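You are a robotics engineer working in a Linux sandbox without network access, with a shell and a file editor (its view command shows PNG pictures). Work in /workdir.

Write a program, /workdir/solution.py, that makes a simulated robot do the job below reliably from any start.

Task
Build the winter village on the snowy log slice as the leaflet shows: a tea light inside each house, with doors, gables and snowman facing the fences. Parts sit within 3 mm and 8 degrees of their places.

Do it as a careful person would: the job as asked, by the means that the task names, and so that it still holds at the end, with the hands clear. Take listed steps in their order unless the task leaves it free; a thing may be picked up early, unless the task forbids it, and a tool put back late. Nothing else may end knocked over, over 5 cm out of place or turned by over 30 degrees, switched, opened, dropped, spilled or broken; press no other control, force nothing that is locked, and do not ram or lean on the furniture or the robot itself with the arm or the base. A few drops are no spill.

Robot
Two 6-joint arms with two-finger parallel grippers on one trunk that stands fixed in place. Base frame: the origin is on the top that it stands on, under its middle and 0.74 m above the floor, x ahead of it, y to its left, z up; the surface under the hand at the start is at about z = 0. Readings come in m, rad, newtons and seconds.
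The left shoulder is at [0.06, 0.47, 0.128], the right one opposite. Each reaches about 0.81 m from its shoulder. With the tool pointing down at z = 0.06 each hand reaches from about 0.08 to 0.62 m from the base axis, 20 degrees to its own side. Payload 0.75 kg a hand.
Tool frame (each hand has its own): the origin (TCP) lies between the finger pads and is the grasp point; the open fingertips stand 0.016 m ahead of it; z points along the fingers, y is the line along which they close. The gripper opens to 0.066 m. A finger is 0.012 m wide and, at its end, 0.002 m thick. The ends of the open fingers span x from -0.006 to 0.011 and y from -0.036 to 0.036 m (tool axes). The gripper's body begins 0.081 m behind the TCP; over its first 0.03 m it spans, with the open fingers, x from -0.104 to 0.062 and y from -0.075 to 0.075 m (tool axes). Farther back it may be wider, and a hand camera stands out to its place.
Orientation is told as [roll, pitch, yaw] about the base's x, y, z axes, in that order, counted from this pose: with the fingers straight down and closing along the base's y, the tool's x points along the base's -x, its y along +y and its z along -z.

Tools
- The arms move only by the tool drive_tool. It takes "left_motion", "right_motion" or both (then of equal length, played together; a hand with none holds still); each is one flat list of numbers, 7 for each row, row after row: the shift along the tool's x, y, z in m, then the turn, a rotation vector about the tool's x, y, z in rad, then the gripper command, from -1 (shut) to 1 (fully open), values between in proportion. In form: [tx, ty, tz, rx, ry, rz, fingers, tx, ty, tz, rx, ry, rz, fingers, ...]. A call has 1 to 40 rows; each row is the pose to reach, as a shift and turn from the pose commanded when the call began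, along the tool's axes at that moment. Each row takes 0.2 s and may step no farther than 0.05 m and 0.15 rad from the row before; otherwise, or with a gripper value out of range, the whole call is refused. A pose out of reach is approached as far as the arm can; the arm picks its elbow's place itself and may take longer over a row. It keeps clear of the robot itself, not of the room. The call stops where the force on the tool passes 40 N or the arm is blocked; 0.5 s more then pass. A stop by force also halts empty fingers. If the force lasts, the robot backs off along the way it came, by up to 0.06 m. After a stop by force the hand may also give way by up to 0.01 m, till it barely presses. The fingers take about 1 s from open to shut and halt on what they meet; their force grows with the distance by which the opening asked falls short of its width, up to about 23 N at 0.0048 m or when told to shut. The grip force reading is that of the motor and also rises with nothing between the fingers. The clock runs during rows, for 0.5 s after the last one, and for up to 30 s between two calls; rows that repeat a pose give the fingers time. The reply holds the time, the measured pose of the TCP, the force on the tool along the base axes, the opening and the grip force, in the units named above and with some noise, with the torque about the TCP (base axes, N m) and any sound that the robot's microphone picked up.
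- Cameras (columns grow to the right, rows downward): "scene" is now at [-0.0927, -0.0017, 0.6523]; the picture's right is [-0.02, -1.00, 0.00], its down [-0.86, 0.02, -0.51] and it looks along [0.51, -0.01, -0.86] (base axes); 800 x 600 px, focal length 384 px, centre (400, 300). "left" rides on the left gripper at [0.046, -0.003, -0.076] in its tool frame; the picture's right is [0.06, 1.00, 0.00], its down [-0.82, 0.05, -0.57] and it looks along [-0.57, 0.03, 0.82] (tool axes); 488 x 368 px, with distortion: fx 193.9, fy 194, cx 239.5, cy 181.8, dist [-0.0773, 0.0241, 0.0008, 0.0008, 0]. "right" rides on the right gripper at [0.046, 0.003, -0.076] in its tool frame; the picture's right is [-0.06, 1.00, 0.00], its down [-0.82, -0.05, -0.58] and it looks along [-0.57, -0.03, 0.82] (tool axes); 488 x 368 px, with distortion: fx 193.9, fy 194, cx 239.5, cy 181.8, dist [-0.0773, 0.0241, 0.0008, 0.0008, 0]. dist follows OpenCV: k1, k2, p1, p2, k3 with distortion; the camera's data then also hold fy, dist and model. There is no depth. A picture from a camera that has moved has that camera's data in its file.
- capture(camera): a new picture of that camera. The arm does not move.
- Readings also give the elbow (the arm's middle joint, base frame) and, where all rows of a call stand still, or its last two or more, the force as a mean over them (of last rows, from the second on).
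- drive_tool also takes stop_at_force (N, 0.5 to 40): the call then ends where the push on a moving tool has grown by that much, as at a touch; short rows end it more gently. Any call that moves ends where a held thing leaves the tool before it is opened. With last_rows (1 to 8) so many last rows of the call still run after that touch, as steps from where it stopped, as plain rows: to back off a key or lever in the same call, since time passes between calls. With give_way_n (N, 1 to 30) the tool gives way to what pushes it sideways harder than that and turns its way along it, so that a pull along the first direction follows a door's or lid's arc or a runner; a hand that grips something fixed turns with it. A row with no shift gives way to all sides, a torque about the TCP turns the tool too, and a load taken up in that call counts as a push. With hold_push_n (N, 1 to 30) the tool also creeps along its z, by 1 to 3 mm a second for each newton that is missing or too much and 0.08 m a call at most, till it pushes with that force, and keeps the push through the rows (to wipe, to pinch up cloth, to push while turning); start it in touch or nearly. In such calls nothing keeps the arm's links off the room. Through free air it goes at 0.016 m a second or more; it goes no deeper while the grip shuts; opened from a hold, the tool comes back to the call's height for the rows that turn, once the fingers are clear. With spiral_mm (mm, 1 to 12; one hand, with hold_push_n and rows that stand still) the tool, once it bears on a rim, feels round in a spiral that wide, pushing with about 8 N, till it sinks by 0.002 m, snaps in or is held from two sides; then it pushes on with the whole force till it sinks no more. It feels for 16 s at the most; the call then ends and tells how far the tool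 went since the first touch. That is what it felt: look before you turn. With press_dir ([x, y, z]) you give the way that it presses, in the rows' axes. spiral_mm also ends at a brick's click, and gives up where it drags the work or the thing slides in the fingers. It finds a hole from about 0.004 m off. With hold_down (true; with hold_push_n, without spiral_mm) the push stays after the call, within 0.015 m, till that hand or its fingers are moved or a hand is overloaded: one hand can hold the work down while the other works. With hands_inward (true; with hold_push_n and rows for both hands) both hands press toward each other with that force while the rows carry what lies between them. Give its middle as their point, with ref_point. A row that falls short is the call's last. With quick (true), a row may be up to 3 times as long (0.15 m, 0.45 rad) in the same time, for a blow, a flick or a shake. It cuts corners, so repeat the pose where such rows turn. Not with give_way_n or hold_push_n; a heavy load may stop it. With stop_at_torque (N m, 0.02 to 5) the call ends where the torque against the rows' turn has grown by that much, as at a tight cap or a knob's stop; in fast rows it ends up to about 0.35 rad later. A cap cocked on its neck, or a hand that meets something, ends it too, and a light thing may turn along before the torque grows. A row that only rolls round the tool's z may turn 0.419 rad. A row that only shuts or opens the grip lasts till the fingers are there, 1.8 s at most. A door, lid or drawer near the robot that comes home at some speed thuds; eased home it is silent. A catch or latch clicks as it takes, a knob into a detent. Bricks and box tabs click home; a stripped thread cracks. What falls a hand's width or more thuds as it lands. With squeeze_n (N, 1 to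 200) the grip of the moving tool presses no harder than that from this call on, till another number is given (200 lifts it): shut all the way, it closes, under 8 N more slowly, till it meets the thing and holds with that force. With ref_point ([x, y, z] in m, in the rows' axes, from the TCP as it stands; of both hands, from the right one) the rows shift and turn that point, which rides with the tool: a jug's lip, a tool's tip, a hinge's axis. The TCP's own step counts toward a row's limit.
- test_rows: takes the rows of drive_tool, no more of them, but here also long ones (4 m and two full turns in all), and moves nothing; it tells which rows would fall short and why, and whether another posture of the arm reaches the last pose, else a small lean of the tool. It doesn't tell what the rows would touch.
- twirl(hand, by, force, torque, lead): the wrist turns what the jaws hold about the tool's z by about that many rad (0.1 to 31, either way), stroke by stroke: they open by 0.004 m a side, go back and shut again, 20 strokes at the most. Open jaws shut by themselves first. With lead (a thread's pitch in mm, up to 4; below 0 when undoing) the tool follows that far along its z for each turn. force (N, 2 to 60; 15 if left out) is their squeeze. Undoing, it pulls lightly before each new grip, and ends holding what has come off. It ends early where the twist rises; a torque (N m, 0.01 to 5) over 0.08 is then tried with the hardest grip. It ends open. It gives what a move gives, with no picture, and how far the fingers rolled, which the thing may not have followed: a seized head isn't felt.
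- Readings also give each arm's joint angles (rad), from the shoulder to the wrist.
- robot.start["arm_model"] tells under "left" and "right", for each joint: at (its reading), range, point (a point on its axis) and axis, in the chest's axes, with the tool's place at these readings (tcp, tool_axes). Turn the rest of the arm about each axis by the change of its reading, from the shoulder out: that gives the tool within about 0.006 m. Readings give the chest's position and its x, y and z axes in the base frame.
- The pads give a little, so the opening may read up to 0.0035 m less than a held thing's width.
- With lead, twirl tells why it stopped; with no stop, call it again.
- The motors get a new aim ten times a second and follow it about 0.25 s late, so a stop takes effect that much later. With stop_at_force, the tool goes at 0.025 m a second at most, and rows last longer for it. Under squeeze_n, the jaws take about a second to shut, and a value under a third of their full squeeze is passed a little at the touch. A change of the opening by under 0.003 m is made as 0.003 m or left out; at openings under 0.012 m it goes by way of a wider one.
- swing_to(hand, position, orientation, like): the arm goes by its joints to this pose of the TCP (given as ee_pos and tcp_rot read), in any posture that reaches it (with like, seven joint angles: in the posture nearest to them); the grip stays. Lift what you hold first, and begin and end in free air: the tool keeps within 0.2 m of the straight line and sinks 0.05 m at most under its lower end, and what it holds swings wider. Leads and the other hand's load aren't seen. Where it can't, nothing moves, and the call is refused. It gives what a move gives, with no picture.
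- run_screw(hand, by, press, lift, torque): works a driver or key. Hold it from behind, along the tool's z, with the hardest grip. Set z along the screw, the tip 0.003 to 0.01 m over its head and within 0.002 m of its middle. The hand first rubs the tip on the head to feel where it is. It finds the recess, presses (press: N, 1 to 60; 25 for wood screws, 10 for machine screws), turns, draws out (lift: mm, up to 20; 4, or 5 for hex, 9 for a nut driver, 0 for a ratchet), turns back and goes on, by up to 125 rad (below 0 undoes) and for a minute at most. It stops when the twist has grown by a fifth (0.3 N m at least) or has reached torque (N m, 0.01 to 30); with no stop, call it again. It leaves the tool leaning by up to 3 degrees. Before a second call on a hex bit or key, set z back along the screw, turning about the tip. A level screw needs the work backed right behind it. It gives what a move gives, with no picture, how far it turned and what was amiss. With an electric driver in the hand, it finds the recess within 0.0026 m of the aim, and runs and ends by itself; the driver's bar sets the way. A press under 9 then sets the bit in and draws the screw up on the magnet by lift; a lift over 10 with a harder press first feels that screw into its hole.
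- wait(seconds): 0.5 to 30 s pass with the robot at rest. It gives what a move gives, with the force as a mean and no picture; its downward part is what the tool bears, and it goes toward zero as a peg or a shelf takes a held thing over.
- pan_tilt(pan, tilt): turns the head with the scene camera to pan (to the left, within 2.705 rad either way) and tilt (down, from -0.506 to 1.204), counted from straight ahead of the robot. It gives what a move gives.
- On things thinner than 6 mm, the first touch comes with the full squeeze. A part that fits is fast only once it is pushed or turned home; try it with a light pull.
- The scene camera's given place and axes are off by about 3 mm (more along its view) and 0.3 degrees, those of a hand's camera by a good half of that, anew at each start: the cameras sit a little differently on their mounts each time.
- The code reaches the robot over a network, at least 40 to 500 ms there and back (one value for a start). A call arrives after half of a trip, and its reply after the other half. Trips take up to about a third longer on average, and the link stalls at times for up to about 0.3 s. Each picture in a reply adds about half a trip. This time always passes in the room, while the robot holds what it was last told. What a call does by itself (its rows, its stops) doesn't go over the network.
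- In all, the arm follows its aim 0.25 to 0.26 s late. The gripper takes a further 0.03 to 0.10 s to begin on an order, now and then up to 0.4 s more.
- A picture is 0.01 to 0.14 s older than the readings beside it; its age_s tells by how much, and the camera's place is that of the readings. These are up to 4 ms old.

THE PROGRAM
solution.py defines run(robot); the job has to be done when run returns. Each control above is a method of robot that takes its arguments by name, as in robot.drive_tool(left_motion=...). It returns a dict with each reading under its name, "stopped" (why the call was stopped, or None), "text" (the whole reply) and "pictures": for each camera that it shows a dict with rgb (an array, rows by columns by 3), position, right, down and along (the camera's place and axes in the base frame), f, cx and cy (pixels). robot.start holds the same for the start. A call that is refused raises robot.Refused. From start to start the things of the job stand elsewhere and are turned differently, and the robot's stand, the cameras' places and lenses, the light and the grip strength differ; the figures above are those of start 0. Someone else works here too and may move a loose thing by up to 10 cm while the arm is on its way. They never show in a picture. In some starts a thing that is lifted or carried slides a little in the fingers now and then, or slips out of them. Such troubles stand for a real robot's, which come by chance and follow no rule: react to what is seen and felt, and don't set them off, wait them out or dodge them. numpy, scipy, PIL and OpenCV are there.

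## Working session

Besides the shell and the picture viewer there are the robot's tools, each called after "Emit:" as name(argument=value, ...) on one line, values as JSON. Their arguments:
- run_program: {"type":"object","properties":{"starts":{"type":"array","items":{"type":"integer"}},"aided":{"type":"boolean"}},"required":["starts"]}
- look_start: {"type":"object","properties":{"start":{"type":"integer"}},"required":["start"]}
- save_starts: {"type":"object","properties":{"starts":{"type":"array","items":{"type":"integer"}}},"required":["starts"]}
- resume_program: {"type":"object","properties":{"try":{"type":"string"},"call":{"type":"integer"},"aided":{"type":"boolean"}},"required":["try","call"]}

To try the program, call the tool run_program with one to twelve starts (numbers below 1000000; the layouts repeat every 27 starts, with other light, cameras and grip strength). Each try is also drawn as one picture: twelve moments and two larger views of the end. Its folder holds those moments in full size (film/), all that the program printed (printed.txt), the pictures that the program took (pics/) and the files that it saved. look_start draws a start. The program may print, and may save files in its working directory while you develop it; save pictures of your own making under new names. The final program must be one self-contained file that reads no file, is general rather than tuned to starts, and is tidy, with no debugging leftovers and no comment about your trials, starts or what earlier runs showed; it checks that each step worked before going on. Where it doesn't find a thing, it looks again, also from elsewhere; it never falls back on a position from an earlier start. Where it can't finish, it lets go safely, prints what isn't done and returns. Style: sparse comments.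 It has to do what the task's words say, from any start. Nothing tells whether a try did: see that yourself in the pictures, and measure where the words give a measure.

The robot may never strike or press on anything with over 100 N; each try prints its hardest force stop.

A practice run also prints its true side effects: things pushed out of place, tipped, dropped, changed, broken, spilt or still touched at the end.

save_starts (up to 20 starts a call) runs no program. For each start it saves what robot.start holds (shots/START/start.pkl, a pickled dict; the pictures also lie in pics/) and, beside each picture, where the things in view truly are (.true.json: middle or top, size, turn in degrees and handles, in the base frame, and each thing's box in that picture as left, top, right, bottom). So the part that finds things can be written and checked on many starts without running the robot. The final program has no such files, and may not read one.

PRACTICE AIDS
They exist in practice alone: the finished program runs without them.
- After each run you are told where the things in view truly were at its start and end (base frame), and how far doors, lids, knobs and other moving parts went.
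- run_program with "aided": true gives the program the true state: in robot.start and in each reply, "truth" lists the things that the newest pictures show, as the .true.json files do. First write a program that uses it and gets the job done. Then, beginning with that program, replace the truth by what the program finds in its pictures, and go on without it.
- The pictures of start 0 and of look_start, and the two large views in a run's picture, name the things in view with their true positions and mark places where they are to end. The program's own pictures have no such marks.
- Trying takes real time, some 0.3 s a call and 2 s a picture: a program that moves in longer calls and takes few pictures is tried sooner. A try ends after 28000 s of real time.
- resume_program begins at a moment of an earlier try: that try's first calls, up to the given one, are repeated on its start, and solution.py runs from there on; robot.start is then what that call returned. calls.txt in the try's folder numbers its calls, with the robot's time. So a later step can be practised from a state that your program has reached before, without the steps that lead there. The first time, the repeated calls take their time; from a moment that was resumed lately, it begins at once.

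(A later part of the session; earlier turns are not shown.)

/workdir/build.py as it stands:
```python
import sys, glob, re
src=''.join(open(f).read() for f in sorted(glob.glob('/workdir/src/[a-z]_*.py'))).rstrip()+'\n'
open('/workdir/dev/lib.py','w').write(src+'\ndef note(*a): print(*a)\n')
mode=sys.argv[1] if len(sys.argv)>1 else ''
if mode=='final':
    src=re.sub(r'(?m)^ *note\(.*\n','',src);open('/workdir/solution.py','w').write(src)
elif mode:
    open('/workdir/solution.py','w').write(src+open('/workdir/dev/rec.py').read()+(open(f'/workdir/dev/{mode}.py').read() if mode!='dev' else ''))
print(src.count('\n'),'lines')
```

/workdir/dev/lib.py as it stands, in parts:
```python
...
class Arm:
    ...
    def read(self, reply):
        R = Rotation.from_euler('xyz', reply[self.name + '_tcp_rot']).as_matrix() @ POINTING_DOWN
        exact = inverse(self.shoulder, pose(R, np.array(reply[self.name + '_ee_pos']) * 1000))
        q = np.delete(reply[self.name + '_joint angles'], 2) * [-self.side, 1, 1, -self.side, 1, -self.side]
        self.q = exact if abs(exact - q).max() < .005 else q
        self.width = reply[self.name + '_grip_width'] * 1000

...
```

```bash
cd /workdir && cat src/d_arm.py src/e_space.py
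```

```text
# ---------------------------------------------------------------- arms

UPPER_ARM, ELBOW_BEND, FOREARM, WRIST = np.hypot(300, 59.55), np.arctan2(59.55, 300), 300, 199.7
LOWEST = np.array([-3.054, -1.815, .035, -3.054, .25, -3.054]) + .06
HIGHEST = np.array([3.054, 1.2217, 3.107, 3.054, 2.199, 3.054]) - .06
POINTING_DOWN = np.diag([-1., 1, -1])
JITTER = np.array([1.2, 1.8, 3, 1.5, 1.7, 1.5]) / 1000
CALIBRATION_SPREAD = np.r_[np.array([1.2, .8, .8, 3, 1.5, 4]) * DEG, spread(2, 2, 2, .2, .2, .2), 5, 5, 2]


class Setback(Exception):
    """A step did not go as planned; the job looks again and goes on from what it finds."""


def wrap(a):
    return (a + np.pi) % (2 * np.pi) - np.pi


def forward(shoulder, q):
    q = np.moveaxis(q, -1, 0)
    waist = shift(shoulder) @ turn(Z, q[0])
    elbow = waist @ turn(Y, q[1] + ELBOW_BEND) @ shift(UPPER_ARM * Z) @ turn(Y, q[2] - ELBOW_BEND)
    return elbow @ shift(FOREARM * Z) @ turn(Z, q[3]) @ turn(Y, q[4]) @ turn(Z, q[5]) @ shift(WRIST * Z)


def inverse(shoulder, T):
    """Joint angles, elbow up; NaN beyond reach."""
    x, y, z = np.moveaxis(point(T, -WRIST * Z) - shoulder, -1, 0)
    c = (x * x + y * y + z * z - UPPER_ARM ** 2 - FOREARM ** 2) / (2 * UPPER_ARM * FOREARM)
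    bend = np.arccos(np.clip(c, -1, 1))
    waist = np.arctan2(y, x)
    lean = np.arctan2(np.hypot(x, y), z) - np.arctan2(FOREARM * np.sin(bend), UPPER_ARM + FOREARM * np.cos(bend))
    M = inv(turn(Z, waist) @ turn(Y, lean + bend)) @ T
    q = np.stack([waist, lean - ELBOW_BEND, bend + ELBOW_BEND, np.arctan2(M[..., 1, 2], M[..., 0, 2]), tilt_of(M),
                  np.arctan2(M[..., 2, 1], -M[..., 2, 0])], -1)
    return np.where((abs(c) < .96)[..., None], q, np.nan)


def sag(q):
    """How far gravity moves each joint from its aim."""
    return np.array([0, .02 * np.sin(q[1] + ELBOW_BEND) + .007 * np.sin(q[1] + q[2] + q[4]), 0, 0, 0, 0])


def friction(q):
    """How far each joint's aim has to lead it before it moves."""
    load = np.sin(q[1] + ELBOW_BEND) + .7 * np.sin(q[1] + q[2]) + .3 * np.sin(q[1] + q[2] + q[4])
    return np.array([1.8, 8 + 8.5 * max(load, 0), 5.5, 1.5, 2.5, 2.3]) / 1000


def camera_pose(picture):
    u, _, v = np.linalg.svd(np.array([picture['right'], picture['down'], picture['along']]).T)
    return pose(u @ v, np.array(picture['position']) * 1000)


class Arm:
    def __init__(self, robot, name):
        self.robot, self.name, self.side = robot, name, 1 if name == 'left' else -1
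        self.shoulder = np.array([60, 470 * self.side, 128.1])
        self.errors, self.sightings = np.zeros(len(CALIBRATION_SPREAD)), []
        self.opening, self.held = OPEN, None
        self.read(robot.start)
        self.mount = inv(forward(self.shoulder, self.q)) @ camera_pose(robot.start['pictures'][name])
        self.aim, self.bias = self.q, -sag(self.q)

    def read(self, reply):
        R = Rotation.from_euler('xyz', reply[self.name + '_tcp_rot']).as_matrix() @ POINTING_DOWN
        exact = inverse(self.shoulder, pose(R, np.array(reply[self.name + '_ee_pos']) * 1000))
        q = np.delete(reply[self.name + '_joint angles'], 2) * [-self.side, 1, 1, -self.side, 1, -self.side]
        self.q = exact if abs(exact - q).max() < .005 else q
        self.width = reply[self.name + '_grip_width'] * 1000

    def tool(self, q=None, errors=None):
        """Where the tool truly is at these joint readings."""
        errors = self.errors if errors is None else errors
        return forward(self.shoulder + errors[12:15], (self.q if q is None else q) + errors[:6])

    def camera(self, q=None, errors=None):
        errors = self.errors if errors is None else errors
        return self.tool(q, errors) @ self.mount @ from_twist(errors[6:12])

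    def joints(self, T):
        q = wrap(inverse(self.shoulder + self.errors[12:15], T) - self.errors[:6])
        return np.where(((q > LOWEST) & (q < HIGHEST)).all(-1, keepdims=True), q, np.nan)

    def calibrate(self, T, seen):
        """Adds a sighting of the camera's true pose and fits the errors of the joints and the mount anew."""
        doubt = np.linalg.inv(seen / 4 + np.diag(spread(99, 99, 99, 30, 30, 30) ** -2)) + np.diag(spread(.7, .7, .7, .2, .2, .2) ** 2)
        self.sightings.append((self.q, inv(T), np.linalg.inv(np.linalg.cholesky(doubt))))
        q, back, weight = (np.array(a) for a in zip(*self.sightings))

        def misfit(errors):
            off = back @ self.camera(q, errors)
            off = np.c_[off[:, :3, 3], Rotation.from_matrix(off[:, :3, :3]).as_rotvec()]
            return np.r_[(weight @ off[..., None]).ravel(), errors / CALIBRATION_SPREAD]

        fit = least_squares(misfit, self.errors, loss='soft_l1', f_scale=1.5, x_scale=CALIBRATION_SPREAD)
        self.errors = fit.x
        note('cal', self.name, fit.x[:6] / DEG, fit.x[6:9], fit.x[12:], 'res', fit.fun[-21:-15])

    def slack(self):
        """How far each joint's aim pulls ahead of it."""
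        return self.aim + sag(self.q) + self.bias - self.q

    def send(self, aims, touching=False, **options):
        """Plays joint aims as rows of the tool. In free air, what the joints then read corrects their bias."""
        before, trail = self.q, np.r_[[self.aim], aims]
        for first in range(0, len(aims), 40):
            part = aims[first:first + 40]
            steps = inv(forward(self.shoulder, self.aim)) @ forward(self.shoulder, part)
            rows = np.c_[steps[:, :3, 3] / 1000, Rotation.from_matrix(steps[:, :3, :3]).as_rotvec(),
                         np.full(len(part), 2 * self.opening / OPEN - 1)]
            reply = self.robot.drive_tool(**{self.name + '_motion': rows.ravel().tolist()}, **options)
            self.read(reply)
            self.aim = part[-1]
            if reply['stopped']:
                self.aim = self.q
                raise Setback(reply['stopped'])
        if not touching:
            limit, way = friction(self.q), np.sign(trail[-1] - trail[-3:][0])
            lead = np.where(way * (self.q - before) > .002, way * limit, np.clip(self.slack(), -limit, limit))
            self.bias = self.bias + lead - self.slack()

    def follow(self, way, step=40, rest=1, **options):
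        """Moves through joint readings, leading each joint by its friction."""
        aims, before, lead = [self.aim], self.q, np.clip(self.slack(), -friction(self.q), friction(self.q))
        for q in way:
            turned = np.where(abs(q - before) > .0006, np.sign(q - before) * friction(q), lead)
            if abs(turned - lead).max() > .015:
                aims.append(before + .8 * turned - sag(before) - self.bias)
            before, lead = q, turned
            for count in itertools.count(1):
                stretch = np.linspace(aims[-1], q + lead - sag(q) - self.bias, count + 1)
                T = forward(self.shoulder, stretch)
                hops = inv(T[:-1]) @ T[1:]
                if norm(hops[:, :3, 3]).max() < step and Rotation.from_matrix(hops[:, :3, :3]).magnitude().max() < .14:
                    break
            aims += list(stretch[1:])
        self.send(np.array(aims[1:] + aims[-1:] * rest), **options)

    def glide(self, T, step=12, **options):
        """Moves the tool straight to a pose."""
        start = self.tool()
        change = twist(inv(start) @ T)
        way = self.joints(start @ from_twist(np.linspace(0, 1, 2 + int(norm(change[:3]) / 30))[1:, None] * change))
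        if not abs(way - self.q).max() < 1:
            raise Setback('a pose is out of reach')
        self.follow(way, step, **options)

    def jacobian(self, at):
        T = self.tool(self.q + np.r_[np.zeros((1, 6)), 1e-5 * np.eye(6)])
        return offset(T[0], T[1:], at).T / 1e-5

    def settle(self, goal, at, tolerance, tries=5, hovering=False):
        """Brings a point of the tool to where the goal has it, with those joints that spoil least by their jitter.
        When hovering, the shoulder is left to close the gap later. Returns the error that is left."""
        for tried in range(tries + 1):
            J, error = self.jacobian(at) / tolerance[:, None], offset(self.tool(), goal, at) / tolerance
            options = []
            for used in itertools.product((False, True), repeat=6):
                used, change = np.array(used), np.zeros(6)
                free = used | (np.arange(6) == 1) & hovering
                change[free] = np.linalg.lstsq(J[:, free], error, rcond=None)[0]
                left = error - J @ change
                options.append((left @ left + ((J * JITTER * used) ** 2).sum() + .05 * used.sum(), change * used, left))
            left, change = options[0][2], min(options, key=lambda o: o[0])[1]
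            note('settle', left * tolerance / spread(1, 1, 1, 1, 1, 1), change * 1000, self.slack() * 1000)
            if max(norm(left[:2]), abs(left[2:]).max()) < 1 or not change.any() or tried == tries:
                return left * tolerance
            self.follow([self.q + change], 12, rest=0)

    def relax(self):
        self.send((self.aim - self.slack())[None], touching=True)

    def grip(self, opening, **options):
        self.opening = min(opening, OPEN)
        self.send(self.aim[None], touching=True, **options)

    def looking(self, target, distance, heading, pitch):
        """The tool's pose from which the camera sees the target just beyond the fingertips."""
        T = turn(Z, heading) @ turn(Y, -pitch) @ pose(POINTING_DOWN)
        return shift(target - T[:3, :3] @ (self.mount[:3, 3] + distance * unit(Z - .25 * X))) @ T


# ---------------------------------------------------------------- free space

class Relief:
    """The height of whatever stands at each place, also widened by several margins."""
    CELL, CORNER, SHAPE, MARGINS = 1.5, np.array([-90, -720]), (560, 960), (0, 1.5, 3, 4.5, 7.5, 12)

    def __init__(self, heights):
        self.heights = heights

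    @classmethod
    def of_room(cls, board, village):
        cells = level(np.indices(cls.SHAPE).reshape(2, -1).T * cls.CELL + cls.CORNER, 0)
        x, y, _ = apply(inv(board), cells).T

        def within(xs, ys):
            return (x > xs[0]) & (x < xs[1]) & (y > ys[0]) & (y < ys[1])

        base = np.hypot(cells[:, 0] - 60, abs(cells[:, 1]) - 470)
        layers = [within(BOARD_X, BOARD_Y) * BOARD_HEIGHT, *[within(*r) * RACK_HEIGHT for r in RACKS],
                  (norm((apply(inv(village), cells)[:, :2] - [2, 0]) / SLICE_SIZE) < 1) * (BOARD_HEIGHT + SLICE_HEIGHT),
                  (abs(y) < 217) * np.clip((x - 170) * 2.25, 0, 285), ((x > 340) | (y > 640) | (norm(cells) < 55)) * 900,
                  np.interp(base, (55, 60, 76, 80, 104, 106), (220, 95, 95, 22, 22, 0))]
        return cls(np.max(layers, 0).reshape(cls.SHAPE).astype(np.float32))

    def index(self, P):
        ij = np.clip((P[..., :2] - self.CORNER) / self.CELL + .5, 0, np.subtract(self.SHAPE, 1)).astype(np.int32)
        return ij[..., 0] * self.SHAPE[1] + ij[..., 1]

    def height(self, P):
        return self.heights.ravel()[self.index(P)]

    def including(self, bodies):
        heights = self.heights.copy()
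        for mesh, T in bodies:
            P = apply(T, mesh.skin)
            np.maximum.at(heights.ravel(), self.index(P), P[:, 2])
        return Relief(cv2.morphologyEx(heights, cv2.MORPH_CLOSE, np.ones((3, 3))))

    @cached_property
    def widened(self):
        sizes = [2 * round(m / self.CELL) + 1 for m in self.MARGINS]
        return [cv2.dilate(self.heights, cv2.getStructuringElement(cv2.MORPH_ELLIPSE, (k, k))).ravel() for k in sizes]

    def clearance(self, P, above):
        """For each set of points the widest margin by which all stay clear, or -1."""
        at, z = self.index(P), P[..., 2] - above
        return np.max([np.where((z > h[at]).all(-1), m, -1) for m, h in zip(self.MARGINS, self.widened)], 0)

    def room(self, arm, q, opening, above=1.5):
        """How clear the hand stays in each posture; -1 where it touches anything or the arm itself."""
        room = np.full(len(q), -1.)
        ok = np.flatnonzero(np.isfinite(q[:, 0]))
        if len(ok):
            q = q[ok]
            T = arm.tool(q)
            hand, wrist = apply(T, HAND_POINTS), point(T, -WRIST * Z)
            elbow = arm.shoulder + point(turn(Z, q[:, 0]) @ turn(Y, q[:, 1] + ELBOW_BEND), UPPER_ARM * Z)
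            front = hand[:, HAND_POINTS[:, 2] > -150]
            apart = np.minimum(distance_to(front, arm.shoulder[None], elbow) - 20, distance_to(front, elbow, wrist)) > 30
            forearm = np.linspace(elbow, wrist, 8, axis=1)
            clear = np.minimum(self.clearance(apply(T, both(FINGER_POINTS, np.broadcast_to(opening, len(room))[ok])), above), self.clearance(hand, above + 6) - 3)
            room[ok] = np.where(apart & (self.clearance(forearm, 55) > 10), np.maximum(clear, -1), -1)
        return room


def distance_to(P, a, b):
    """The least distance of each set of points from its segment."""
    P, d = P - a[:, None], (b - a)[:, None]
    return norm(P - d * np.clip((P * d).sum(-1) / (d * d).sum(-1), 0, 1)[..., None]).min(1)


def raised(arm, q, height):
    T = arm.tool(q)
    up = arm.joints(shift(height * Z) @ T)
    if abs(up - q).max() < .9:
        return up
    return q - np.eye(6)[1] * height / max(norm(T[:2, 3] - arm.shoulder[:2]), 300)


def route(arm, goal, relief):
    """Postures that lead to the goal as low as is safe for the hand and its load."""
    def clear(a, b, need):
        q = np.linspace(a, b, 3 + int(abs(b - a) @ [50, 50, 40, 20, 20, 8]))
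        if relief.room(arm, q, max(arm.width, arm.opening), 1 + need).min() < need:
            return False
        if arm.held is None or need < 5:
            return True
        return relief.clearance(apply(arm.tool(q) @ arm.held.in_hand, arm.held.mesh.corners), 10).min() >= need

    if not np.isfinite(goal).all():
        raise Setback('a pose is out of reach')
    heights = (0, 20, 45, 75, 110, 150)
    pairs = sorted(itertools.product(heights, repeat=2), key=sum)
    for via in ([], [arm.joints(shift([330, 230 * arm.side, 230]) @ pose(POINTING_DOWN))]):
        for up, down in pairs:
            way = [raised(arm, arm.q, up)] + via + [raised(arm, goal, down)]
            if all(clear(a, b, 7) for a, b in zip(way, way[1:])) and (not down or clear(way[-1], goal, 1)):
                return way[not up:] + [goal] * bool(down)
    raise Setback('no free way for the hand')
```

```bash
cd /workdir && cat src/f_grasp.py src/g_job.py
```

```text
# ---------------------------------------------------------------- grasps

# Into how many equal positions a full turn divides, the squeeze in N, and the tool's best lean in degrees.
HANDLING = {'light': (24, 12, 0), 'house': (1, 14, 0), 'roof': (2, 14, 0), 'tower': (4, 14, 0), 'spire': (4, 14, 0),
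            'fir': (24, 6, 25), 'lamp': (24, 12, 0), 'snowman': (1, 12, 0), 'fence': (2, 14, 0)}

# Height of the pads, width, first heading and step between headings of the jaws, greatest lean, and a cost.
GRIPS = {
    'light': [(16.5, 35, 0, 15, 30, 0), (10, 35, 0, 15, 120, 3)], 'house': [(34, 48, 0, 90, 40, 0), (25, 48, 0, 90, 180, 1)],
    'roof': [(15, 51, 90, 180, 180, 0), (10, 58.6, 0, 180, 180, 6)], 'tower': [(66, 26, 0, 90, 60, 0), (45, 26, 0, 90, 180, 1)],
    'spire': [(8.5, 29, 0, 90, 120, 0)], 'green fir': [(28, 34, 0, 15, 120, 0)], 'teal fir': [(27, 28, 0, 15, 120, 0)],
    'lamp': [(63, 15, 0, 15, 120, 0)], 'snowman': [(54, 12.4, 0, 15, 30, 0), (22.5, 25.4, 0, 15, 120, 2)],
    'fence': [(24, 4, 90, 180, 180, 0), (20, 56, 0, 180, 120, 6)],
}
APPROACH = 45


class Part:
    def __init__(self, kind, T):
        self.kind, self.family, self.mesh, self.T = kind, kind.split()[-1], MESHES[kind], T
        self.symmetry, self.squeeze, self.lean = HANDLING[self.family]
        self.views, self.in_hand, self.place = [], None, None

    @property
    def body(self):
        return self.mesh, self.T

    @property
    def centre(self):
        return point(self.T, self.mesh.centre)

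    def grasps(self):
        """The tool's poses in the part's frame, the widths held and their costs."""
        found = [(turn(Z, heading * DEG) @ shift(height * Z) @ turn(Y, -lean * DEG) @ pose(POINTING_DOWN) @ shift(-PAD),
                  width, cost + ((lean - self.lean) / 22) ** 2 / (1 + abs(lean - self.lean) / 50))
                 for height, width, first, step, limit, cost in GRIPS.get(self.kind) or GRIPS[self.family]
                 for heading in range(first, 360, step) for lean in np.arange(-limit, limit + 1, 7.5) // 7.5 * 7.5]
        return (np.array(a) for a in zip(*found))


def backed(T, distance):
    """The tool's pose drawn back as steeply as its fingers allow."""
    across = T[..., :3, 1]
    return shift(distance * unit(Z - across * across[..., 2:])) @ T


def posture_cost(arm, T):
    """How awkward each of the tool's poses is, with the way to it, and the joints for it."""
    cost, q = np.full(len(T), np.inf), np.full((len(T), 6), np.nan)
    ok = np.flatnonzero((T[:, 2, 2] < -.45) & (abs(T[:, 2, 1]) < .65))
    if len(ok):
        q[ok], back = arm.joints(T[ok]), arm.joints(backed(T[ok], APPROACH))
        near = np.minimum(q[ok] - LOWEST, HIGHEST - q[ok]).min(1)
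        bent = np.minimum(q[ok, 2], back[:, 2]) - ELBOW_BEND
        cost[ok] = (3 * (1 + T[ok, 2, 2]) + 2 * T[ok, 2, 1] ** 2 + 4 * np.exp(-near / .08) + 12 * np.exp(-(bent - .28) / .1)
                    + 3 * np.exp(-(q[ok, 4] - .25) / .2) + .05 * q[ok, 5] ** 2)
        cost[ok[~(abs(back - q[ok]).max(1) < .7)]] = np.inf
    return cost, q


def openings(arm, q, widths, relief, least):
    """The best opening for each posture, and a cost for how tight it is."""
    costs = []
    for spare in (least, 12, 22):
        spare = np.minimum(spare, OPEN - widths)
        room = relief.room(arm, q, widths + spare, 1)
        costs.append((np.where(room < 0, np.inf, 5 / (1 + room) + 12 / spare), widths + spare))
    costs = np.array(costs)
    return costs[costs[:, 0].argmin(0), :, np.arange(len(q))].T


class Plan:
    """The cheapest way for one of the arms to take a part and bring it to one of the target poses."""

    def __init__(self, arms, part, targets, relief, extra=0):
        self.cost, self.part = np.inf, part
        grasps, widths, own = part.grasps()
        for arm in arms:
            cost, q = posture_cost(arm, part.T @ grasps)
            ok = np.flatnonzero(cost + own < self.cost)
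            tight, opening = openings(arm, q[ok], widths[ok], relief, 8)
            cost = (cost + own)[ok] + tight
            ok, cost, opening = (a[cost < self.cost] for a in (ok, cost, opening))
            there, q = posture_cost(arm, (targets[:, None] @ grasps[ok]).reshape(-1, 4, 4))
            total = (there.reshape(len(targets), len(ok)) + cost + np.reshape(extra, (-1, 1))).ravel()
            order = np.argsort(total)[:3000]
            for batch in np.array_split(order, 1 + len(order) // 150):
                if not len(batch) or total[batch[0]] + .9 >= self.cost:
                    break
                tight, release = openings(arm, q[batch], widths[ok[batch % len(ok)]], relief, 6)
                i = (total[batch] + tight).argmin()
                if total[batch[i]] + tight[i] < self.cost:
                    target, n = divmod(batch[i], len(ok))
                    self.cost, self.arm, self.target = total[batch[i]] + tight[i], arm, targets[target]
                    self.grasp, self.width, self.opening, self.release = grasps[ok[n]], widths[ok[n]], opening[n], release[i]


# ---------------------------------------------------------------- the job

# Target (x, y on the hand's own side), distance, heading and pitch of the first look around.
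TOUR = (((330, 0), 270, -30, 10), ((330, 20), 250, -110, 20), ((320, 30), 240, 55, 0), ((380, 340), 280, 90, 18),
        ((380, 320), 300, 0, 25), ((370, 300), 290, -85, 28), ((330, 320), 280, -175, 15), ((170, 230), 260, -130, 10))
BOARD_POINTS = level(np.mgrid[-160:145:10, -390:395:10].reshape(2, -1).T, BOARD_HEIGHT)
BOARD_POINTS = BOARD_POINTS[norm(BOARD_POINTS[:, :2] / (SLICE_SIZE + 20)) > 1]

# The leaflet's steps: the part, its recess, the step that it stands on, and the heights of the rim and of its seat.
STEPS = (
    *[('tea light', colour, None, -6, -9) for colour in ('red', 'white', 'blue')],
    *[(colour + ' house', colour, None, 0, -6) for colour in ('red', 'white', 'blue')],
    *[(colour + ' roof', colour, 3 + i, 46, 40) for i, colour in enumerate(('red', 'white', 'blue'))],
    ('tower', 'tower', None, 0, -10), ('spire', 'tower', 9, 91, 84.5),
    ('green fir', 'back', None, 0, -10), ('green fir', 'left', None, 0, -10), ('teal fir', 'right', None, 0, -10),
    ('lamp', 'lamp', None, 0, -10), ('snowman', 'snowman', None, 0, -10),
    ('fence', 'left slot', None, 0, -10), ('fence', 'right slot', None, 0, -10),
)


class Job:
    def __init__(self, robot):
        self.robot = robot
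        self.arms = [Arm(robot, 'left'), Arm(robot, 'right')]
        self.board = shift([330, 0, 0])
        self.village = self.board @ shift([-2, 0, BOARD_HEIGHT + SLICE_HEIGHT])
        self.ground = Relief.of_room(self.board, self.village)
        self.parts, self.built, self.busy = [], {}, None

    def fixtures(self):
        return [(HOLES, self.village), (SLICE, self.village), (BOARD_MESH, self.board), (LEAFLET, self.board),
                (TABLE_MESH, self.board)]

    def hand_view(self, arm):
        picture = self.robot.capture(camera=arm.name)['pictures'][arm.name]
        view = View(picture, arm.camera(), [apply(arm.tool(), both(FINGER.quads, arm.width))])
        view.classify(apply(self.board, BOARD_POINTS))
        return view

    def scene_view(self):
        picture = self.robot.capture(camera='scene')['pictures']['scene']
        view = View(picture, camera_pose(picture))
        view.classify(apply(self.board, BOARD_POINTS))
        return view

    def travel(self, arm, q, relief):
        arm.follow(route(arm, q, relief))

    def park(self, arm, relief):
        self.travel(arm, arm.joints(shift([300, 430 * arm.side, 220]) @ pose(POINTING_DOWN)), relief)

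    def survey(self):
        for arm in self.arms:
            self.park(arm, self.ground)
        scene = self.scene_view()
        align_camera(scene, self.fixtures(), spread(8, 8, 8, 1, 1, 1))
        views = [scene]
        high = Relief(np.maximum(self.ground.heights, 115))
        for arm in self.arms:
            tour = []
            for (x, y), distance, heading, pitch in TOUR:
                q = arm.joints(arm.looking([x, y * arm.side, 30], distance, heading * DEG * arm.side, pitch * DEG))
                if high.room(arm, q[None], OPEN)[0] < 7:
                    note('skip', x, y, heading, q)
                    continue
                self.travel(arm, q, high)
                view = self.hand_view(arm)
                doubt = 4 / (1 + len(tour)) + .3
                seen = align_camera(view, self.fixtures(), spread(*[3 * doubt] * 3, *[doubt] * 3))
                arm.calibrate(view.T, seen)
                tour.append(view)
            views += tour
            self.park(arm, high)
        return views

    def relief(self, without=None):
        return self.ground.including([p.body for p in self.parts if p is not without and p.in_hand is None])

    def bodies(self, *without):
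        return [p.body for p in self.parts if p not in without] + self.fixtures()[1:3]

    def use(self, arm):
        if self.busy not in (None, arm):
            self.park(self.busy, self.relief())
        self.busy = arm

    def locate(self, views):
        """Finds the parts that are not yet built in."""
        self.parts = list(self.built.values())
        for view in views:
            for body in self.fixtures()[:1] + self.bodies():
                view.explain(*body)
            beyond = ~view.cover(apply(self.board, TABLE_MESH.quads)) | view.cover(apply(self.board, LEAFLET.quads))
            view.known[(beyond | view.cover(ARM_BASES.quads)).ravel()] = 255
        kinds = [step[0] for i, step in enumerate(STEPS) if i not in self.built]
        for kind, T in find(kinds, views, self.bodies(), self.ground):
            self.parts.append(Part(kind, T))
            self.parts[-1].views = [v for v in views if v.shows(self.parts[-1].centre[None])[0]]
            note('found', kind, T)

    def look_at(self, part, arm):
        """A picture from where the hand is, which has to show the part where it was."""
        view, others = self.hand_view(arm), self.bodies(part)
        lean = 2 if part.T[2, 2] < .9999 else .05
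        T = refine([part.body], [view], spread(2, 2, .7, lean, lean, 3), others=others, widths=(4, 2.5, 1.3, .8))[0] @ part.T
        found, due = agreement([(part.mesh, T)], [view], others)
        note('look', part.kind, offset(part.T, T, part.mesh.centre) / spread(1, 1, 1, 1, 1, 1), found / due, due, view, [(part.mesh, T)], others)
        if found < .3 * due and due > 8:
            raise Setback(f'the {part.kind} is no longer where it was')
        return view, T

    def face(self, part):
        """Finds which way a house's door or the snowman's nose points, looking from more sides till it is plain."""
        count, feature = (4, np.array([-25, 0, 18])) if part.family == 'house' else (36, np.array([-14, 0, 42]))
        spins = turn(Z, np.arange(count) * 2 * np.pi / count)
        scores = np.array([likeness(part.mesh, part.T @ spin, part.views) for spin in spins])
        note('face', part.kind, scores - scores.max())
        part.T = part.T @ spins[scores.argmax()]

    def seat(self, index):
        """The pose in which a step's part is to end, and how far below the rim that is."""
        _, recess, under, rim, seat = STEPS[index]
        base = self.village @ shift([*RECESSES[recess][0], 0]) if under is None else self.built[under].T
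        return base @ shift(seat * Z), rim - seat

    def pick(self, plan):
        arm, part = plan.arm, plan.part
        self.use(arm)
        arm.opening = max(plan.opening, 14)
        self.travel(arm, arm.joints(backed(part.T @ plan.grasp, APPROACH)), self.relief())
        part.T = self.look_at(part, arm)[1]
        goal = part.T @ plan.grasp
        arm.glide(backed(goal, 20))
        arm.settle(backed(goal, 20), PAD, spread(1.5, 1.5, 5, 2, 2, 2), 2)
        arm.glide(backed(goal, 2))
        arm.settle(goal, PAD, spread(.9, .9, 1, 1.5, 1.5, 1.5), 4)
        held = point(inv(arm.tool()) @ goal, PAD)
        arm.grip(0, squeeze_n=part.squeeze)
        note('grip', part.kind, held - PAD, arm.width, plan.width)
        if not -5 < arm.width - plan.width < 3 or arm.width < 1:
            raise Setback(f'the fingers did not close on the {part.kind}')
        arm.held, part.in_hand = part, shift((held - PAD) * [1, 0, 1]) @ inv(plan.grasp)
        arm.glide(shift(25 * Z) @ arm.tool(), 8)
        self.check_hold(arm, self.hand_view(arm))

    def check_hold(self, arm, view):
        """Measures how the part sits in the fingers."""
        part, tool = arm.held, arm.tool()
        part.T, others = tool @ part.in_hand, self.bodies(part)
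        M = refine([part.body], [view], spread(1.5, .8, .8, 2, 5, 2), tool @ shift(PAD), others, (6, 4, 2.5, 1.3, .8))[0]
        part.T = M @ part.T
        found, due = agreement([part.body], [view], others)
        note('hold', part.kind, twist(inv(tool @ shift(PAD)) @ M @ tool @ shift(PAD)) / spread(1, 1, 1, 1, 1, 1), found / due, due, arm.width, view, [part.body], others)
        if found < .25 * due:
            raise Setback(f'the {part.kind} is not in the fingers as it was')
        part.in_hand = inv(tool) @ part.T

    def sight(self, view, without):
        """Fits the village to a picture, so that it stands right as the arm that took it sees it."""
        built = [p for p in self.built.values() if p is not without]
        bodies = self.fixtures()[:2] + [p.body for p in built]
        others = [p.body for p in self.parts if p not in built]
        M = refine(bodies, [view], spread(1.5, 1.5, 1, .2, .2, .4), self.village, others, (4, 2.5, 1.3, .8))[0]
        self.village = M @ self.village
        for part in built:
            part.T = M @ part.T
        found, due = agreement(self.fixtures()[:2] + [p.body for p in built], [view], others)
        note('village', twist(self.village) / spread(1, 1, 1, 1, 1, 1), found / due, due)

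    def lower(self, arm, goal, beyond, press):
        """Lowers the held part's foot to a pose by the shoulder, and on till it is stopped. Returns how far on it got."""
        foot, start = arm.held.in_hand[:3, 3], arm.q
        J, gap = arm.jacobian(foot)[:3], point(arm.tool(), foot)[2] - goal[2, 3]
        drop = np.eye(6)[1] / -J[2, 1]
        sink = np.zeros(6)
        sink[[1, 4]] = np.linalg.lstsq(J[:, [1, 4]], -Z, rcond=None)[0]
        first, asked = arm.aim + (friction(start) - arm.slack()) * np.eye(6)[1], 0
        for _ in range(5):
            reached = goal[2, 3] - point(arm.tool(), foot)[2]
            if asked - gap - reached > .8 * press or reached > beyond:
                break
            path = np.linspace(asked, gap + max(reached, 0) + press + 1, 2 + int((gap + max(reached, 0) + press - asked) / 3))[1:, None]
            arm.send(first + path * drop + np.maximum(path - gap - 1.5, 0) * (sink - drop) * (reached > 1), touching=True)
            asked = path[-1, 0]
            note('lower', asked - gap, goal[:3, 3] - point(arm.tool(), foot), (arm.q - start) * 1000)
        return goal[2, 3] - point(arm.tool(), foot)[2]

    def insert(self, plan, index):
        arm, part, under = plan.arm, plan.part, STEPS[index][2]
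        spin = inv(self.seat(index)[0]) @ plan.target

        def aim(height):
            seat, depth = self.seat(index)
            return seat @ spin @ shift((depth + height) * Z) @ inv(part.in_hand)

        def look():
            view = self.hand_view(arm)
            self.check_hold(arm, view)
            self.sight(view, part)
            if under is not None:
                base = self.built[under]
                base.T = refine([base.body], [view], spread(.5, .5, .3, .2, .2, .7), None, self.bodies(base), (2, 1.3, .8))[0] @ base.T
            note('rel', twist(inv(self.seat(index)[0] @ spin) @ part.T) / spread(1, 1, 1, 1, 1, 1))

        self.travel(arm, arm.joints(aim(40 if part.family == 'house' else 25)), self.relief())
        look()
        if part.family == 'house':
            arm.settle(aim(36), part.in_hand[:3, 3], spread(1.5, 1.5, 5, 1, 1, 1), 2)
        for attempt in range(6):
            foot = part.in_hand[:3, 3]
            arm.glide(aim(9 if part.family == 'light' else 6), 8)
            arm.settle(aim(8 if part.family == 'light' else 3), foot, spread(1.2, 1.2, 1.3, .8, .8, .8), 3)
            look()
            foot = part.in_hand[:3, 3]
            seat, depth = self.seat(index)
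            arm.settle(aim(0), foot, spread(.3, .3, .3, 1.5, 1.5, .4 if part.symmetry < 24 else 3), 8, hovering=True)
            reached = self.lower(arm, seat @ shift(depth * Z), depth + 8, 6)
            arm.relax()
            note('reached', part.kind, attempt, reached, depth)
            look()
            if reached > 1.8:
                break
            arm.glide(aim(9), 8)
        else:
            raise Setback(f'the {part.kind} does not go in')
        self.let_go(arm, plan.release)
        view = self.hand_view(arm)
        self.sight(view, part)
        part.T = refine([part.body], [view], spread(1, 1, 2, 2, 2, 2), None, self.bodies(part), (4, 2.5, 1.3, .8))[0] @ part.T
        note('placed', part.kind, twist(inv(self.seat(index)[0] @ spin) @ part.T) / spread(1, 1, 1, 1, 1, 1), view, [part.body], self.bodies(part))
        self.built[index] = part

    def let_go(self, arm, opening):
        part = arm.held
        part.T = arm.tool() @ part.in_hand
        arm.grip(max(opening, 14))
        arm.held = part.in_hand = None
        arm.glide(backed(arm.tool(), 15), 5)
        arm.glide(backed(arm.tool(), 30))

    def build(self, index):
        loose = [p for p in self.parts if p.kind == STEPS[index][0] and p not in self.built.values()]
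        plans = []
        for part in loose:
            if part.symmetry == 1:
                self.face(part)
            targets = self.seat(index)[0] @ turn(Z, np.arange(part.symmetry) * 2 * np.pi / part.symmetry)
            plans.append(Plan(self.arms, part, targets, self.relief(part)))
        plan = min(plans, key=lambda p: p.cost)
        note('PLAN', index, plan.part.kind, plan.cost)
        if plan.cost > 50:
            raise Setback('no plan')
        note('grasp', plan.arm.name, plan.opening, plan.release, plan.part.T @ plan.grasp @ pose(POINTING_DOWN), plan.target @ plan.grasp @ pose(POINTING_DOWN))
        self.pick(plan)
        self.insert(plan, index)


def run(robot):
    job = Job(robot)
    job.locate(job.survey())
    for index in range(len(STEPS)):
        job.build(index)
    job.park(job.busy, job.relief())
```

```bash
cd /workdir && cat dev/rec.py && cat dev/dv.py dev/sv.py dev/p1.py && ls start0/pics shots | head -40
```

```text
import sys as _sys, pickle as _pickle, time as _time, traceback as _tb, shutil as _sh
_LOG=[]
def _draw(v,bodies,others=(),c=None,r=None,n=240,gain=1.25,dots=True):
    """zoomed overlay about body 0"""
    m,T=bodies[0];P=apply(inv(v.T),point(T,m.centre)[None] if c is None else np.array([c],float))[0]
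    uv=v.pixels(P);r=(r or m.radius*1.15)*v.f/max(P[2],20);k=n/2/r
    s=-1 if v.f<300 else 1
    A=np.array([[s*k,0,n/2-s*k*uv[0]],[0,s*k,n/2-s*k*uv[1]]])
    im=np.clip(cv2.warpAffine(v.rgb*(.6+.4*v.free[...,None]),A,(n,n),flags=cv2.INTER_CUBIC)*gain,0,255).astype(np.uint8)
    if dots:
        C=Contour(v,list(bodies),list(others),2)
        if len(C.P):
            w=C.errors(np.eye(4),.8)[3]
            for u,a in zip(C.uv@A[:,:2].T+A[:,2],w): cv2.circle(im,tuple((u*8).astype(int)),7,(0,255,0) if a>.5 else (255,0,255),-1,cv2.LINE_AA,3)
    return im
def note(*a):
    a=list(a)
    for i,x in enumerate(a):
        if isinstance(x,View):
            import os;os.makedirs('ov',exist_ok=True);im=_draw(x,a[i+1],a[i+2],n=260,r=a[i+1][0][0].radius*1.35);cv2.putText(im,f'{len(_LOG)} {a[0]}',(3,14),0,.5,(255,255,0),1)
            cv2.imwrite(f'ov/{len(_LOG):04d}_{a[0]}.jpg',im[...,::-1]);a=a[:i];break
    def f(x):
        if isinstance(x,np.ndarray) and x.shape==(4,4): return f"<{x[0,3]:.1f} {x[1,3]:.1f} {x[2,3]:.1f} yaw {yaw_of(x)/DEG:.1f} tilt {tilt_of(x)/DEG:.1f}>"
        if isinstance(x,np.ndarray): return '['+' '.join(f'{v:.1f}' for v in x.ravel())+']'
        return f'{x:.2f}' if isinstance(x,(float,np.floating)) else x
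    print(f'[{len(_LOG)}]',*map(f,a))
class _Rec:
    def __init__(s,r):
        s._r=r;s.Refused=r.Refused;s.start=r.start;s.f=open('rec.pkl','wb');s.put('start',{},r.start,0)
    def put(s,n,k,r,dt):
        _pickle.dump((n,k,r,dt),s.f);s.f.flush();_LOG.append(dt)
    def __getattr__(s,n):
        def call(**k):
            t=_time.time()
            try: r=getattr(s._r,n)(**k)
            except s._r.Refused as e: s.put(n,k,str(e),0);raise
            s.put(n,k,r,_time.time()-t);return r
        return call
_main=globals().get('run')
def run(robot):
    out=_sys.stdout;_sys.stdout=open('log.txt','w',buffering=1);np.set_printoptions(precision=2,suppress=True,linewidth=200);t=_time.time()
    try: _sh.copy('/workdir/solution.py','prog.py')
    except Exception: pass
    try: _main(_Rec(robot))
    except Exception: _tb.print_exc(file=_sys.stdout)
    print('END calls',len(_LOG),'wall',round(_time.time()-t),'in calls',round(sum(_LOG)));_sys.stdout=out
    print(''.join(open('log.txt').readlines()[-2:]))
import pickle,json,glob,time
import lib
from lib import *
from viz import save,grid,lab,camT,start,truth,lastrun
np.set_printoptions(precision=2,suppress=True,linewidth=170)
def mm(T): T=T.copy();T[:3,3]*=1000;return T
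def draw(v,bodies,others=(),c=None,r=None,n=240,gain=1.25,dots=True):
    """zoomed overlay about body 0"""
    m,T=bodies[0];P=apply(inv(v.T),point(T,m.centre)[None] if c is None else np.array([c],float))[0]
    uv=v.pixels(P);r=(r or m.radius*1.15)*v.f/max(P[2],20);k=n/2/r
    s=-1 if v.f<300 else 1
    A=np.array([[s*k,0,n/2-s*k*uv[0]],[0,s*k,n/2-s*k*uv[1]]])
    im=np.clip(cv2.warpAffine(v.rgb*(.6+.4*v.free[...,None]),A,(n,n),flags=cv2.INTER_CUBIC)*gain,0,255).astype(np.uint8)
    if dots:
        C=Contour(v,list(bodies),list(others),2)
        if len(C.P):
            w=C.errors(np.eye(4),.8)[3]
            for u,a in zip(C.uv@A[:,:2].T+A[:,2],w): cv2.circle(im,tuple((u*8).astype(int)),7,(0,255,0) if a>.5 else (255,0,255),-1,cv2.LINE_AA,3)
    return im
def show(T): return f"{T[:3,3].round(1)} yaw {yaw_of(T)/DEG:.1f} tilt {tilt_of(T)/DEG:.1f}"
NAME={'battery tea light':'tea light','red cottage':'red house','blue cottage':'blue house','white chapel':'white house','red gabled roof':'red roof','blue gabled roof':'blue roof','white gabled roof':'white roof','clock tower':'tower','tower spire':'spire','green village fir':'green fir','teal village fir':'teal fir','picket fence':'fence','snowman':'snowman','street lamp':'lamp'}
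def tpose(t):
    n=NAME[t['name']];m=MESHES[n]
    return n,shift(np.array(t['centre'])*1e3)@turn(Z,(t['yaw']+90)*DEG)@shift([0,0,-m.centre[2]])
def record(run):
    L=[]
    with open(f'/workdir/runs/{run}/rec.pkl','rb') as f:
        while True:
            try: L.append(pickle.load(f))
            except Exception: return L
class Done(BaseException): pass
class Replay:
    class Refused(Exception): pass
    def __init__(s,run): s.L=record(run);s.start=s.L[0][2];s.i=1
    def __getattr__(s,n):
        def call(**k):
            if s.i>=len(s.L): raise Done('end')
            m,kk,r,dt=s.L[s.i]
            if m!=n: raise Done(f'diverged at {s.i}: {n} vs {m}')
            s.i+=1
            if isinstance(r,str): raise s.Refused(r)
            return r
        return call
class Loose(Replay):
    def capture(s,camera):
        while s.i<len(s.L) and s.L[s.i][0]!='capture': s.i+=1
        if s.i>=len(s.L): raise Done('end')
        s.i+=1;return s.L[s.i-1][2]
    def drive_tool(s,**k):
        i=s.i
        while i<len(s.L) and s.L[i][0]!='capture': i+=1
        while s.L[i-1][0]=='capture': i-=1
        return s.L[i-1][2]
from dv import *
import os
def surveyed(run,fresh=False):
    """views + job of a recorded survey (poses cached)"""
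    f=f'/tmp/sv_{run}.pkl';n=lib.note;lib.note=lambda *a:None
    if fresh or not os.path.exists(f):
        j=Job(Loose(run));V=j.survey();V=V or j.views
        for v in V: v.colours=v.known=v.depth=v.grey=None
        pickle.dump((V,j.village),open(f,'wb'))
    V,vil=pickle.load(open(f,'rb'));j=Job(Loose(run));j.village=vil;lib.note=n
    for v in V: v.grey=v.rgb.astype(np.float32);v.classify(apply(j.board,BOARD_POINTS))
    return j,V
from sv import *
import sys
for s in map(int,sys.argv[1:]):
    j=Job(Loose(f'009_start{s}'));j.parts=[Part(k,T) for k,T in pickle.load(open(f'/tmp/found{s}.pkl','rb'))];o=[];t=time.time()
    for i,st in enumerate(STEPS):
        P=[]
        for part in [p for p in j.parts if p.kind==st[0] and p not in j.built.values()]:
            P.append(Plan(j.arms,part,j.seat(i)[0]@turn(Z,np.arange(part.symmetry)*2*np.pi/part.symmetry),j.relief(part)))
        p=min(P,key=lambda p:p.cost);f=lambda T:180-tilt_of(T)/DEG
        o.append(f"{st[0]}:{p.cost:.1f}"+(f" {p.arm.name[0]} {f(p.part.T@p.grasp):.0f}/{f(p.target@p.grasp):.0f} +{p.opening-p.width:.0f}/{p.release-p.width:.0f}" if p.cost<99 else ''))
        p.part.T=j.seat(i)[0];j.built[i]=p.part
    print(s,round(time.time()-t),' | '.join(o))
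shots:
0
1
10
11
12
13
14
15
16
17
18
19
2
20
21
22
23
24
25
26
27
28
29
3
30
4
5
6
7
8
9

start0/pics:
000_left.json
000_left.png
000_right.json
000_right.png
000_scene.json
000_scene.png
```

View /workdir/start0/pics/000_scene.png

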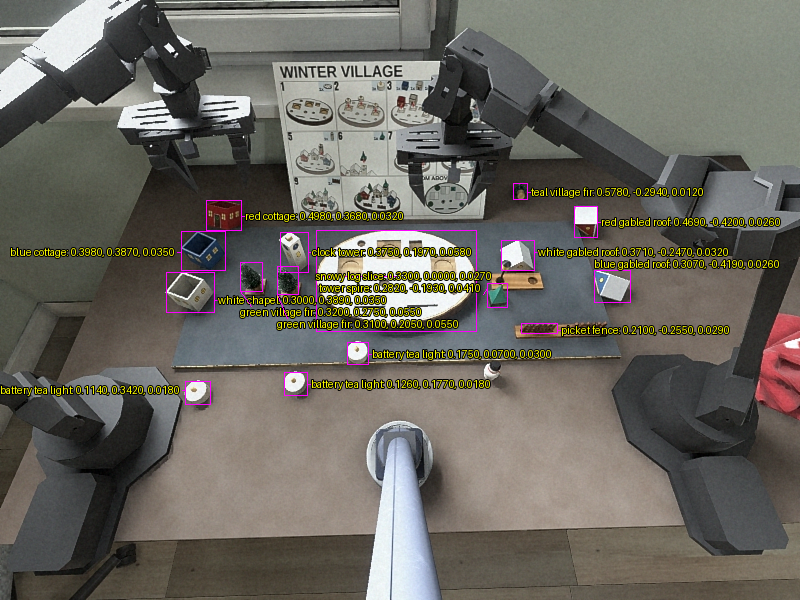

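```bash
cd /workdir && export OMP_NUM_THREADS=1 OPENBLAS_NUM_THREADS=1 && python - <<'E'
import re
p='src/f_grasp.py';s=open(p).read()
s=s.replace("'light': [(16.5, 35, 0, 15, 30, 0), (10,","'light': [(16.5, 35, 0, 15, 30, 0), (19, 35, 0, 15, 45, 1), (10,")
s=s.replace("np.where(room < 0, np.inf, 5 / (1 + room) + 12 / spare)","np.where(room < 0, np.inf, 5 / (1 + abs(room)) + 12 / spare)")
open(p,'w').write(s)
E
python build.py dev && ls /tmp/found*.pkl && cd dev && python p1.py 0 7
```

```text
1347 lines
/tmp/found0.pkl
/tmp/found13.pkl
/tmp/found17.pkl
/tmp/found23.pkl
/tmp/found7.pkl
/tmp/found8.pkl
0 5 tea light:2.2 l 0/0 +22/22 | tea light:3.7 l 7/8 +22/22 | tea light:5.3 l 23/22 +22/22 | red house:3.7 l 11/22 +18/18 | white house:3.2 l 7/8 +18/18 | blue house:4.9 l 30/30 +18/18 | red roof:4.8 r 2/30 +15/15 | white roof:6.3 r 15/15 +8/15 | blue roof:3.3 r 22/0 +15/15 | tower:4.4 l 22/22 +22/22 | spire:3.2 r 15/15 +22/22 | green fir:6.1 l 37/38 +22/12 | green fir:2.9 l 15/15 +22/22 | teal fir:inf | lamp:2.2 r 0/0 +22/22 | snowman:2.7 r 8/8 +22/22 | fence:2.6 r 8/8 +22/22 | fence:2.3 r 0/0 +22/22
7 5 tea light:2.2 l 0/0 +22/22 | tea light:3.7 l 7/8 +22/22 | tea light:5.1 l 15/22 +22/22 | red house:2.4 l 0/0 +18/18 | white house:3.8 l 8/8 +12/18 | blue house:5.4 l 30/30 +18/18 | red roof:5.1 r 30/30 +15/15 | white roof:5.6 r 35/15 +8/15 | blue roof:3.0 r 21/0 +15/15 | tower:4.5 l 23/22 +22/22 | spire:4.0 r 8/8 +12/22 | green fir:6.0 l 37/38 +22/12 | green fir:2.9 l 15/15 +22/22 | teal fir:2.9 r 15/15 +22/22 | lamp:2.2 r 0/0 +22/22 | snowman:inf | fence:2.6 r 8/8 +22/22 | fence:2.3 r 0/0 +22/22
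```

Emit:
run_program(starts=[1,2])

```text
start 1: the program ran to its end; ended at 140 s after 82 calls; force stops 0; side effects: wv light1 is still touched; picture: runs/011_start1/film.png
truly, at the start (base frame, m): snowy log slice middle [0.329, 0.002, 0.027], turned -90.0 degrees; battery tea light middle [0.132, 0.323, 0.018], turned -25.0 degrees; red cottage middle [0.396, 0.389, 0.035], turned 77.0 degrees; red gabled roof middle [0.39, -0.364, 0.032], turned 159.0 degrees; battery tea light middle [0.115, 0.244, 0.018], turned -9.0 degrees; white chapel middle [0.392, 0.299, 0.035], turned 14.0 degrees; white gabled roof middle [0.419, -0.263, 0.032], turned -100.0 degrees; battery tea light middle [0.237, 0.293, 0.03], turned 27.0 degrees; blue cottage middle [0.272, 0.362, 0.035], turned 131.0 degrees; blue gabled roof middle [0.304, -0.392, 0.032], turned 174.0 degrees; clock tower middle [0.423, 0.197, 0.058], turned -90.0 degrees; tower spire middle [0.362, -0.192, 0.041], turned -165.0 degrees; green village fir middle [0.475, 0.385, 0.055], turned -138.0 degrees; green village fir middle [0.308, 0.207, 0.055], turned -90.0 degrees; teal village fir middle [0.28, -0.285, 0.043], turned 17.0 degrees; picket fence middle [0.209, -0.253, 0.029], turned -90.0 degrees
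truly, at the end (base frame, m): snowy log slice middle [0.327, 0.004, 0.027], turned -90.0 degrees; battery tea light middle [0.132, 0.323, 0.018], turned -25.0 degrees; red cottage middle [0.396, 0.389, 0.035], turned 77.0 degrees; red gabled roof middle [0.39, -0.364, 0.032], turned 159.0 degrees; battery tea light middle [0.385, 0.018, 0.053], turned 66.0 degrees; white chapel middle [0.392, 0.299, 0.035], turned 14.0 degrees; white gabled roof middle [0.419, -0.263, 0.032], turned -100.0 degrees; battery tea light middle [0.345, 0.091, 0.05], turned 42.0 degrees; blue cottage middle [0.272, 0.362, 0.035], turned 131.0 degrees; blue gabled roof middle [0.304, -0.392, 0.032], turned 174.0 degrees; clock tower middle [0.423, 0.197, 0.058], turned -90.0 degrees; tower spire middle [0.362, -0.192, 0.041], turned -165.0 degrees; green village fir middle [0.308, 0.207, 0.055], turned -90.0 degrees; teal village fir middle [0.28, -0.285, 0.043], turned 17.0 degrees; picket fence middle [0.209, -0.253, 0.029], turned -90.0 degrees; picket fence middle [0.209, -0.343, 0.029], turned -90.0 degrees
<run_path>.Setback: the tea light is not in the fingers as it was
END calls 83 wall 135 in calls 119

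start 2: the program ran to its end; ended at 178 s after 116 calls; force stops 0; side effects: none; picture: runs/011_start2/film.png
truly, at the start (base frame, m): snowy log slice middle [0.33, 0.0, 0.027], turned -90.0 degrees; battery tea light middle [0.169, 0.302, 0.03], turned -168.0 degrees; red cottage middle [0.449, 0.378, 0.035], turned 17.0 degrees; red gabled roof middle [0.467, -0.381, 0.032], turned -104.0 degrees; battery tea light middle [0.184, 0.049, 0.03], turned -108.0 degrees; white chapel middle [0.475, 0.261, 0.035], turned 127.0 degrees; white gabled roof middle [0.42, -0.265, 0.032], turned -100.0 degrees; battery tea light middle [0.188, -0.045, 0.03], turned 10.0 degrees; blue cottage middle [0.351, 0.347, 0.035], turned -30.0 degrees; blue gabled roof middle [0.307, -0.415, 0.028], turned 131.0 degrees; clock tower middle [0.425, 0.195, 0.058], turned -90.0 degrees; tower spire middle [0.43, -0.185, 0.041], turned -70.0 degrees; green village fir middle [0.291, 0.268, 0.055], turned -165.0 degrees; green village fir middle [0.269, 0.189, 0.055], turned 85.0 degrees; teal village fir middle [0.383, -0.336, 0.043], turned 5.0 degrees; picket fence middle [0.21, -0.255, 0.029], turned -90.0 degrees
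truly, at the end (base frame, m): snowy log slice middle [0.33, 0.0, 0.027], turned -90.0 degrees; battery tea light middle [0.346, -0.094, 0.05], turned 102.0 degrees; red cottage middle [0.449, 0.378, 0.035], turned 17.0 degrees; red gabled roof middle [0.467, -0.381, 0.032], turned -104.0 degrees; battery tea light middle [0.348, 0.089, 0.05], turned -123.0 degrees; white chapel middle [0.475, 0.261, 0.035], turned 127.0 degrees; white gabled roof middle [0.42, -0.265, 0.032], turned -100.0 degrees; battery tea light middle [0.388, 0.012, 0.05], turned -37.0 degrees; blue cottage middle [0.351, 0.347, 0.035], turned -30.0 degrees; blue gabled roof middle [0.307, -0.415, 0.028], turned 131.0 degrees; clock tower middle [0.425, 0.195, 0.058], turned -90.0 degrees; tower spire middle [0.43, -0.185, 0.041], turned -70.0 degrees; green village fir middle [0.291, 0.268, 0.055], turned -165.0 degrees; green village fir middle [0.269, 0.189, 0.055], turned 85.0 degrees; teal village fir middle [0.383, -0.336, 0.043], turned 5.0 degrees; picket fence middle [0.21, -0.255, 0.029], turned -90.0 degrees
<run_path>.Setback: no plan
END calls 117 wall 168 in calls 151
```

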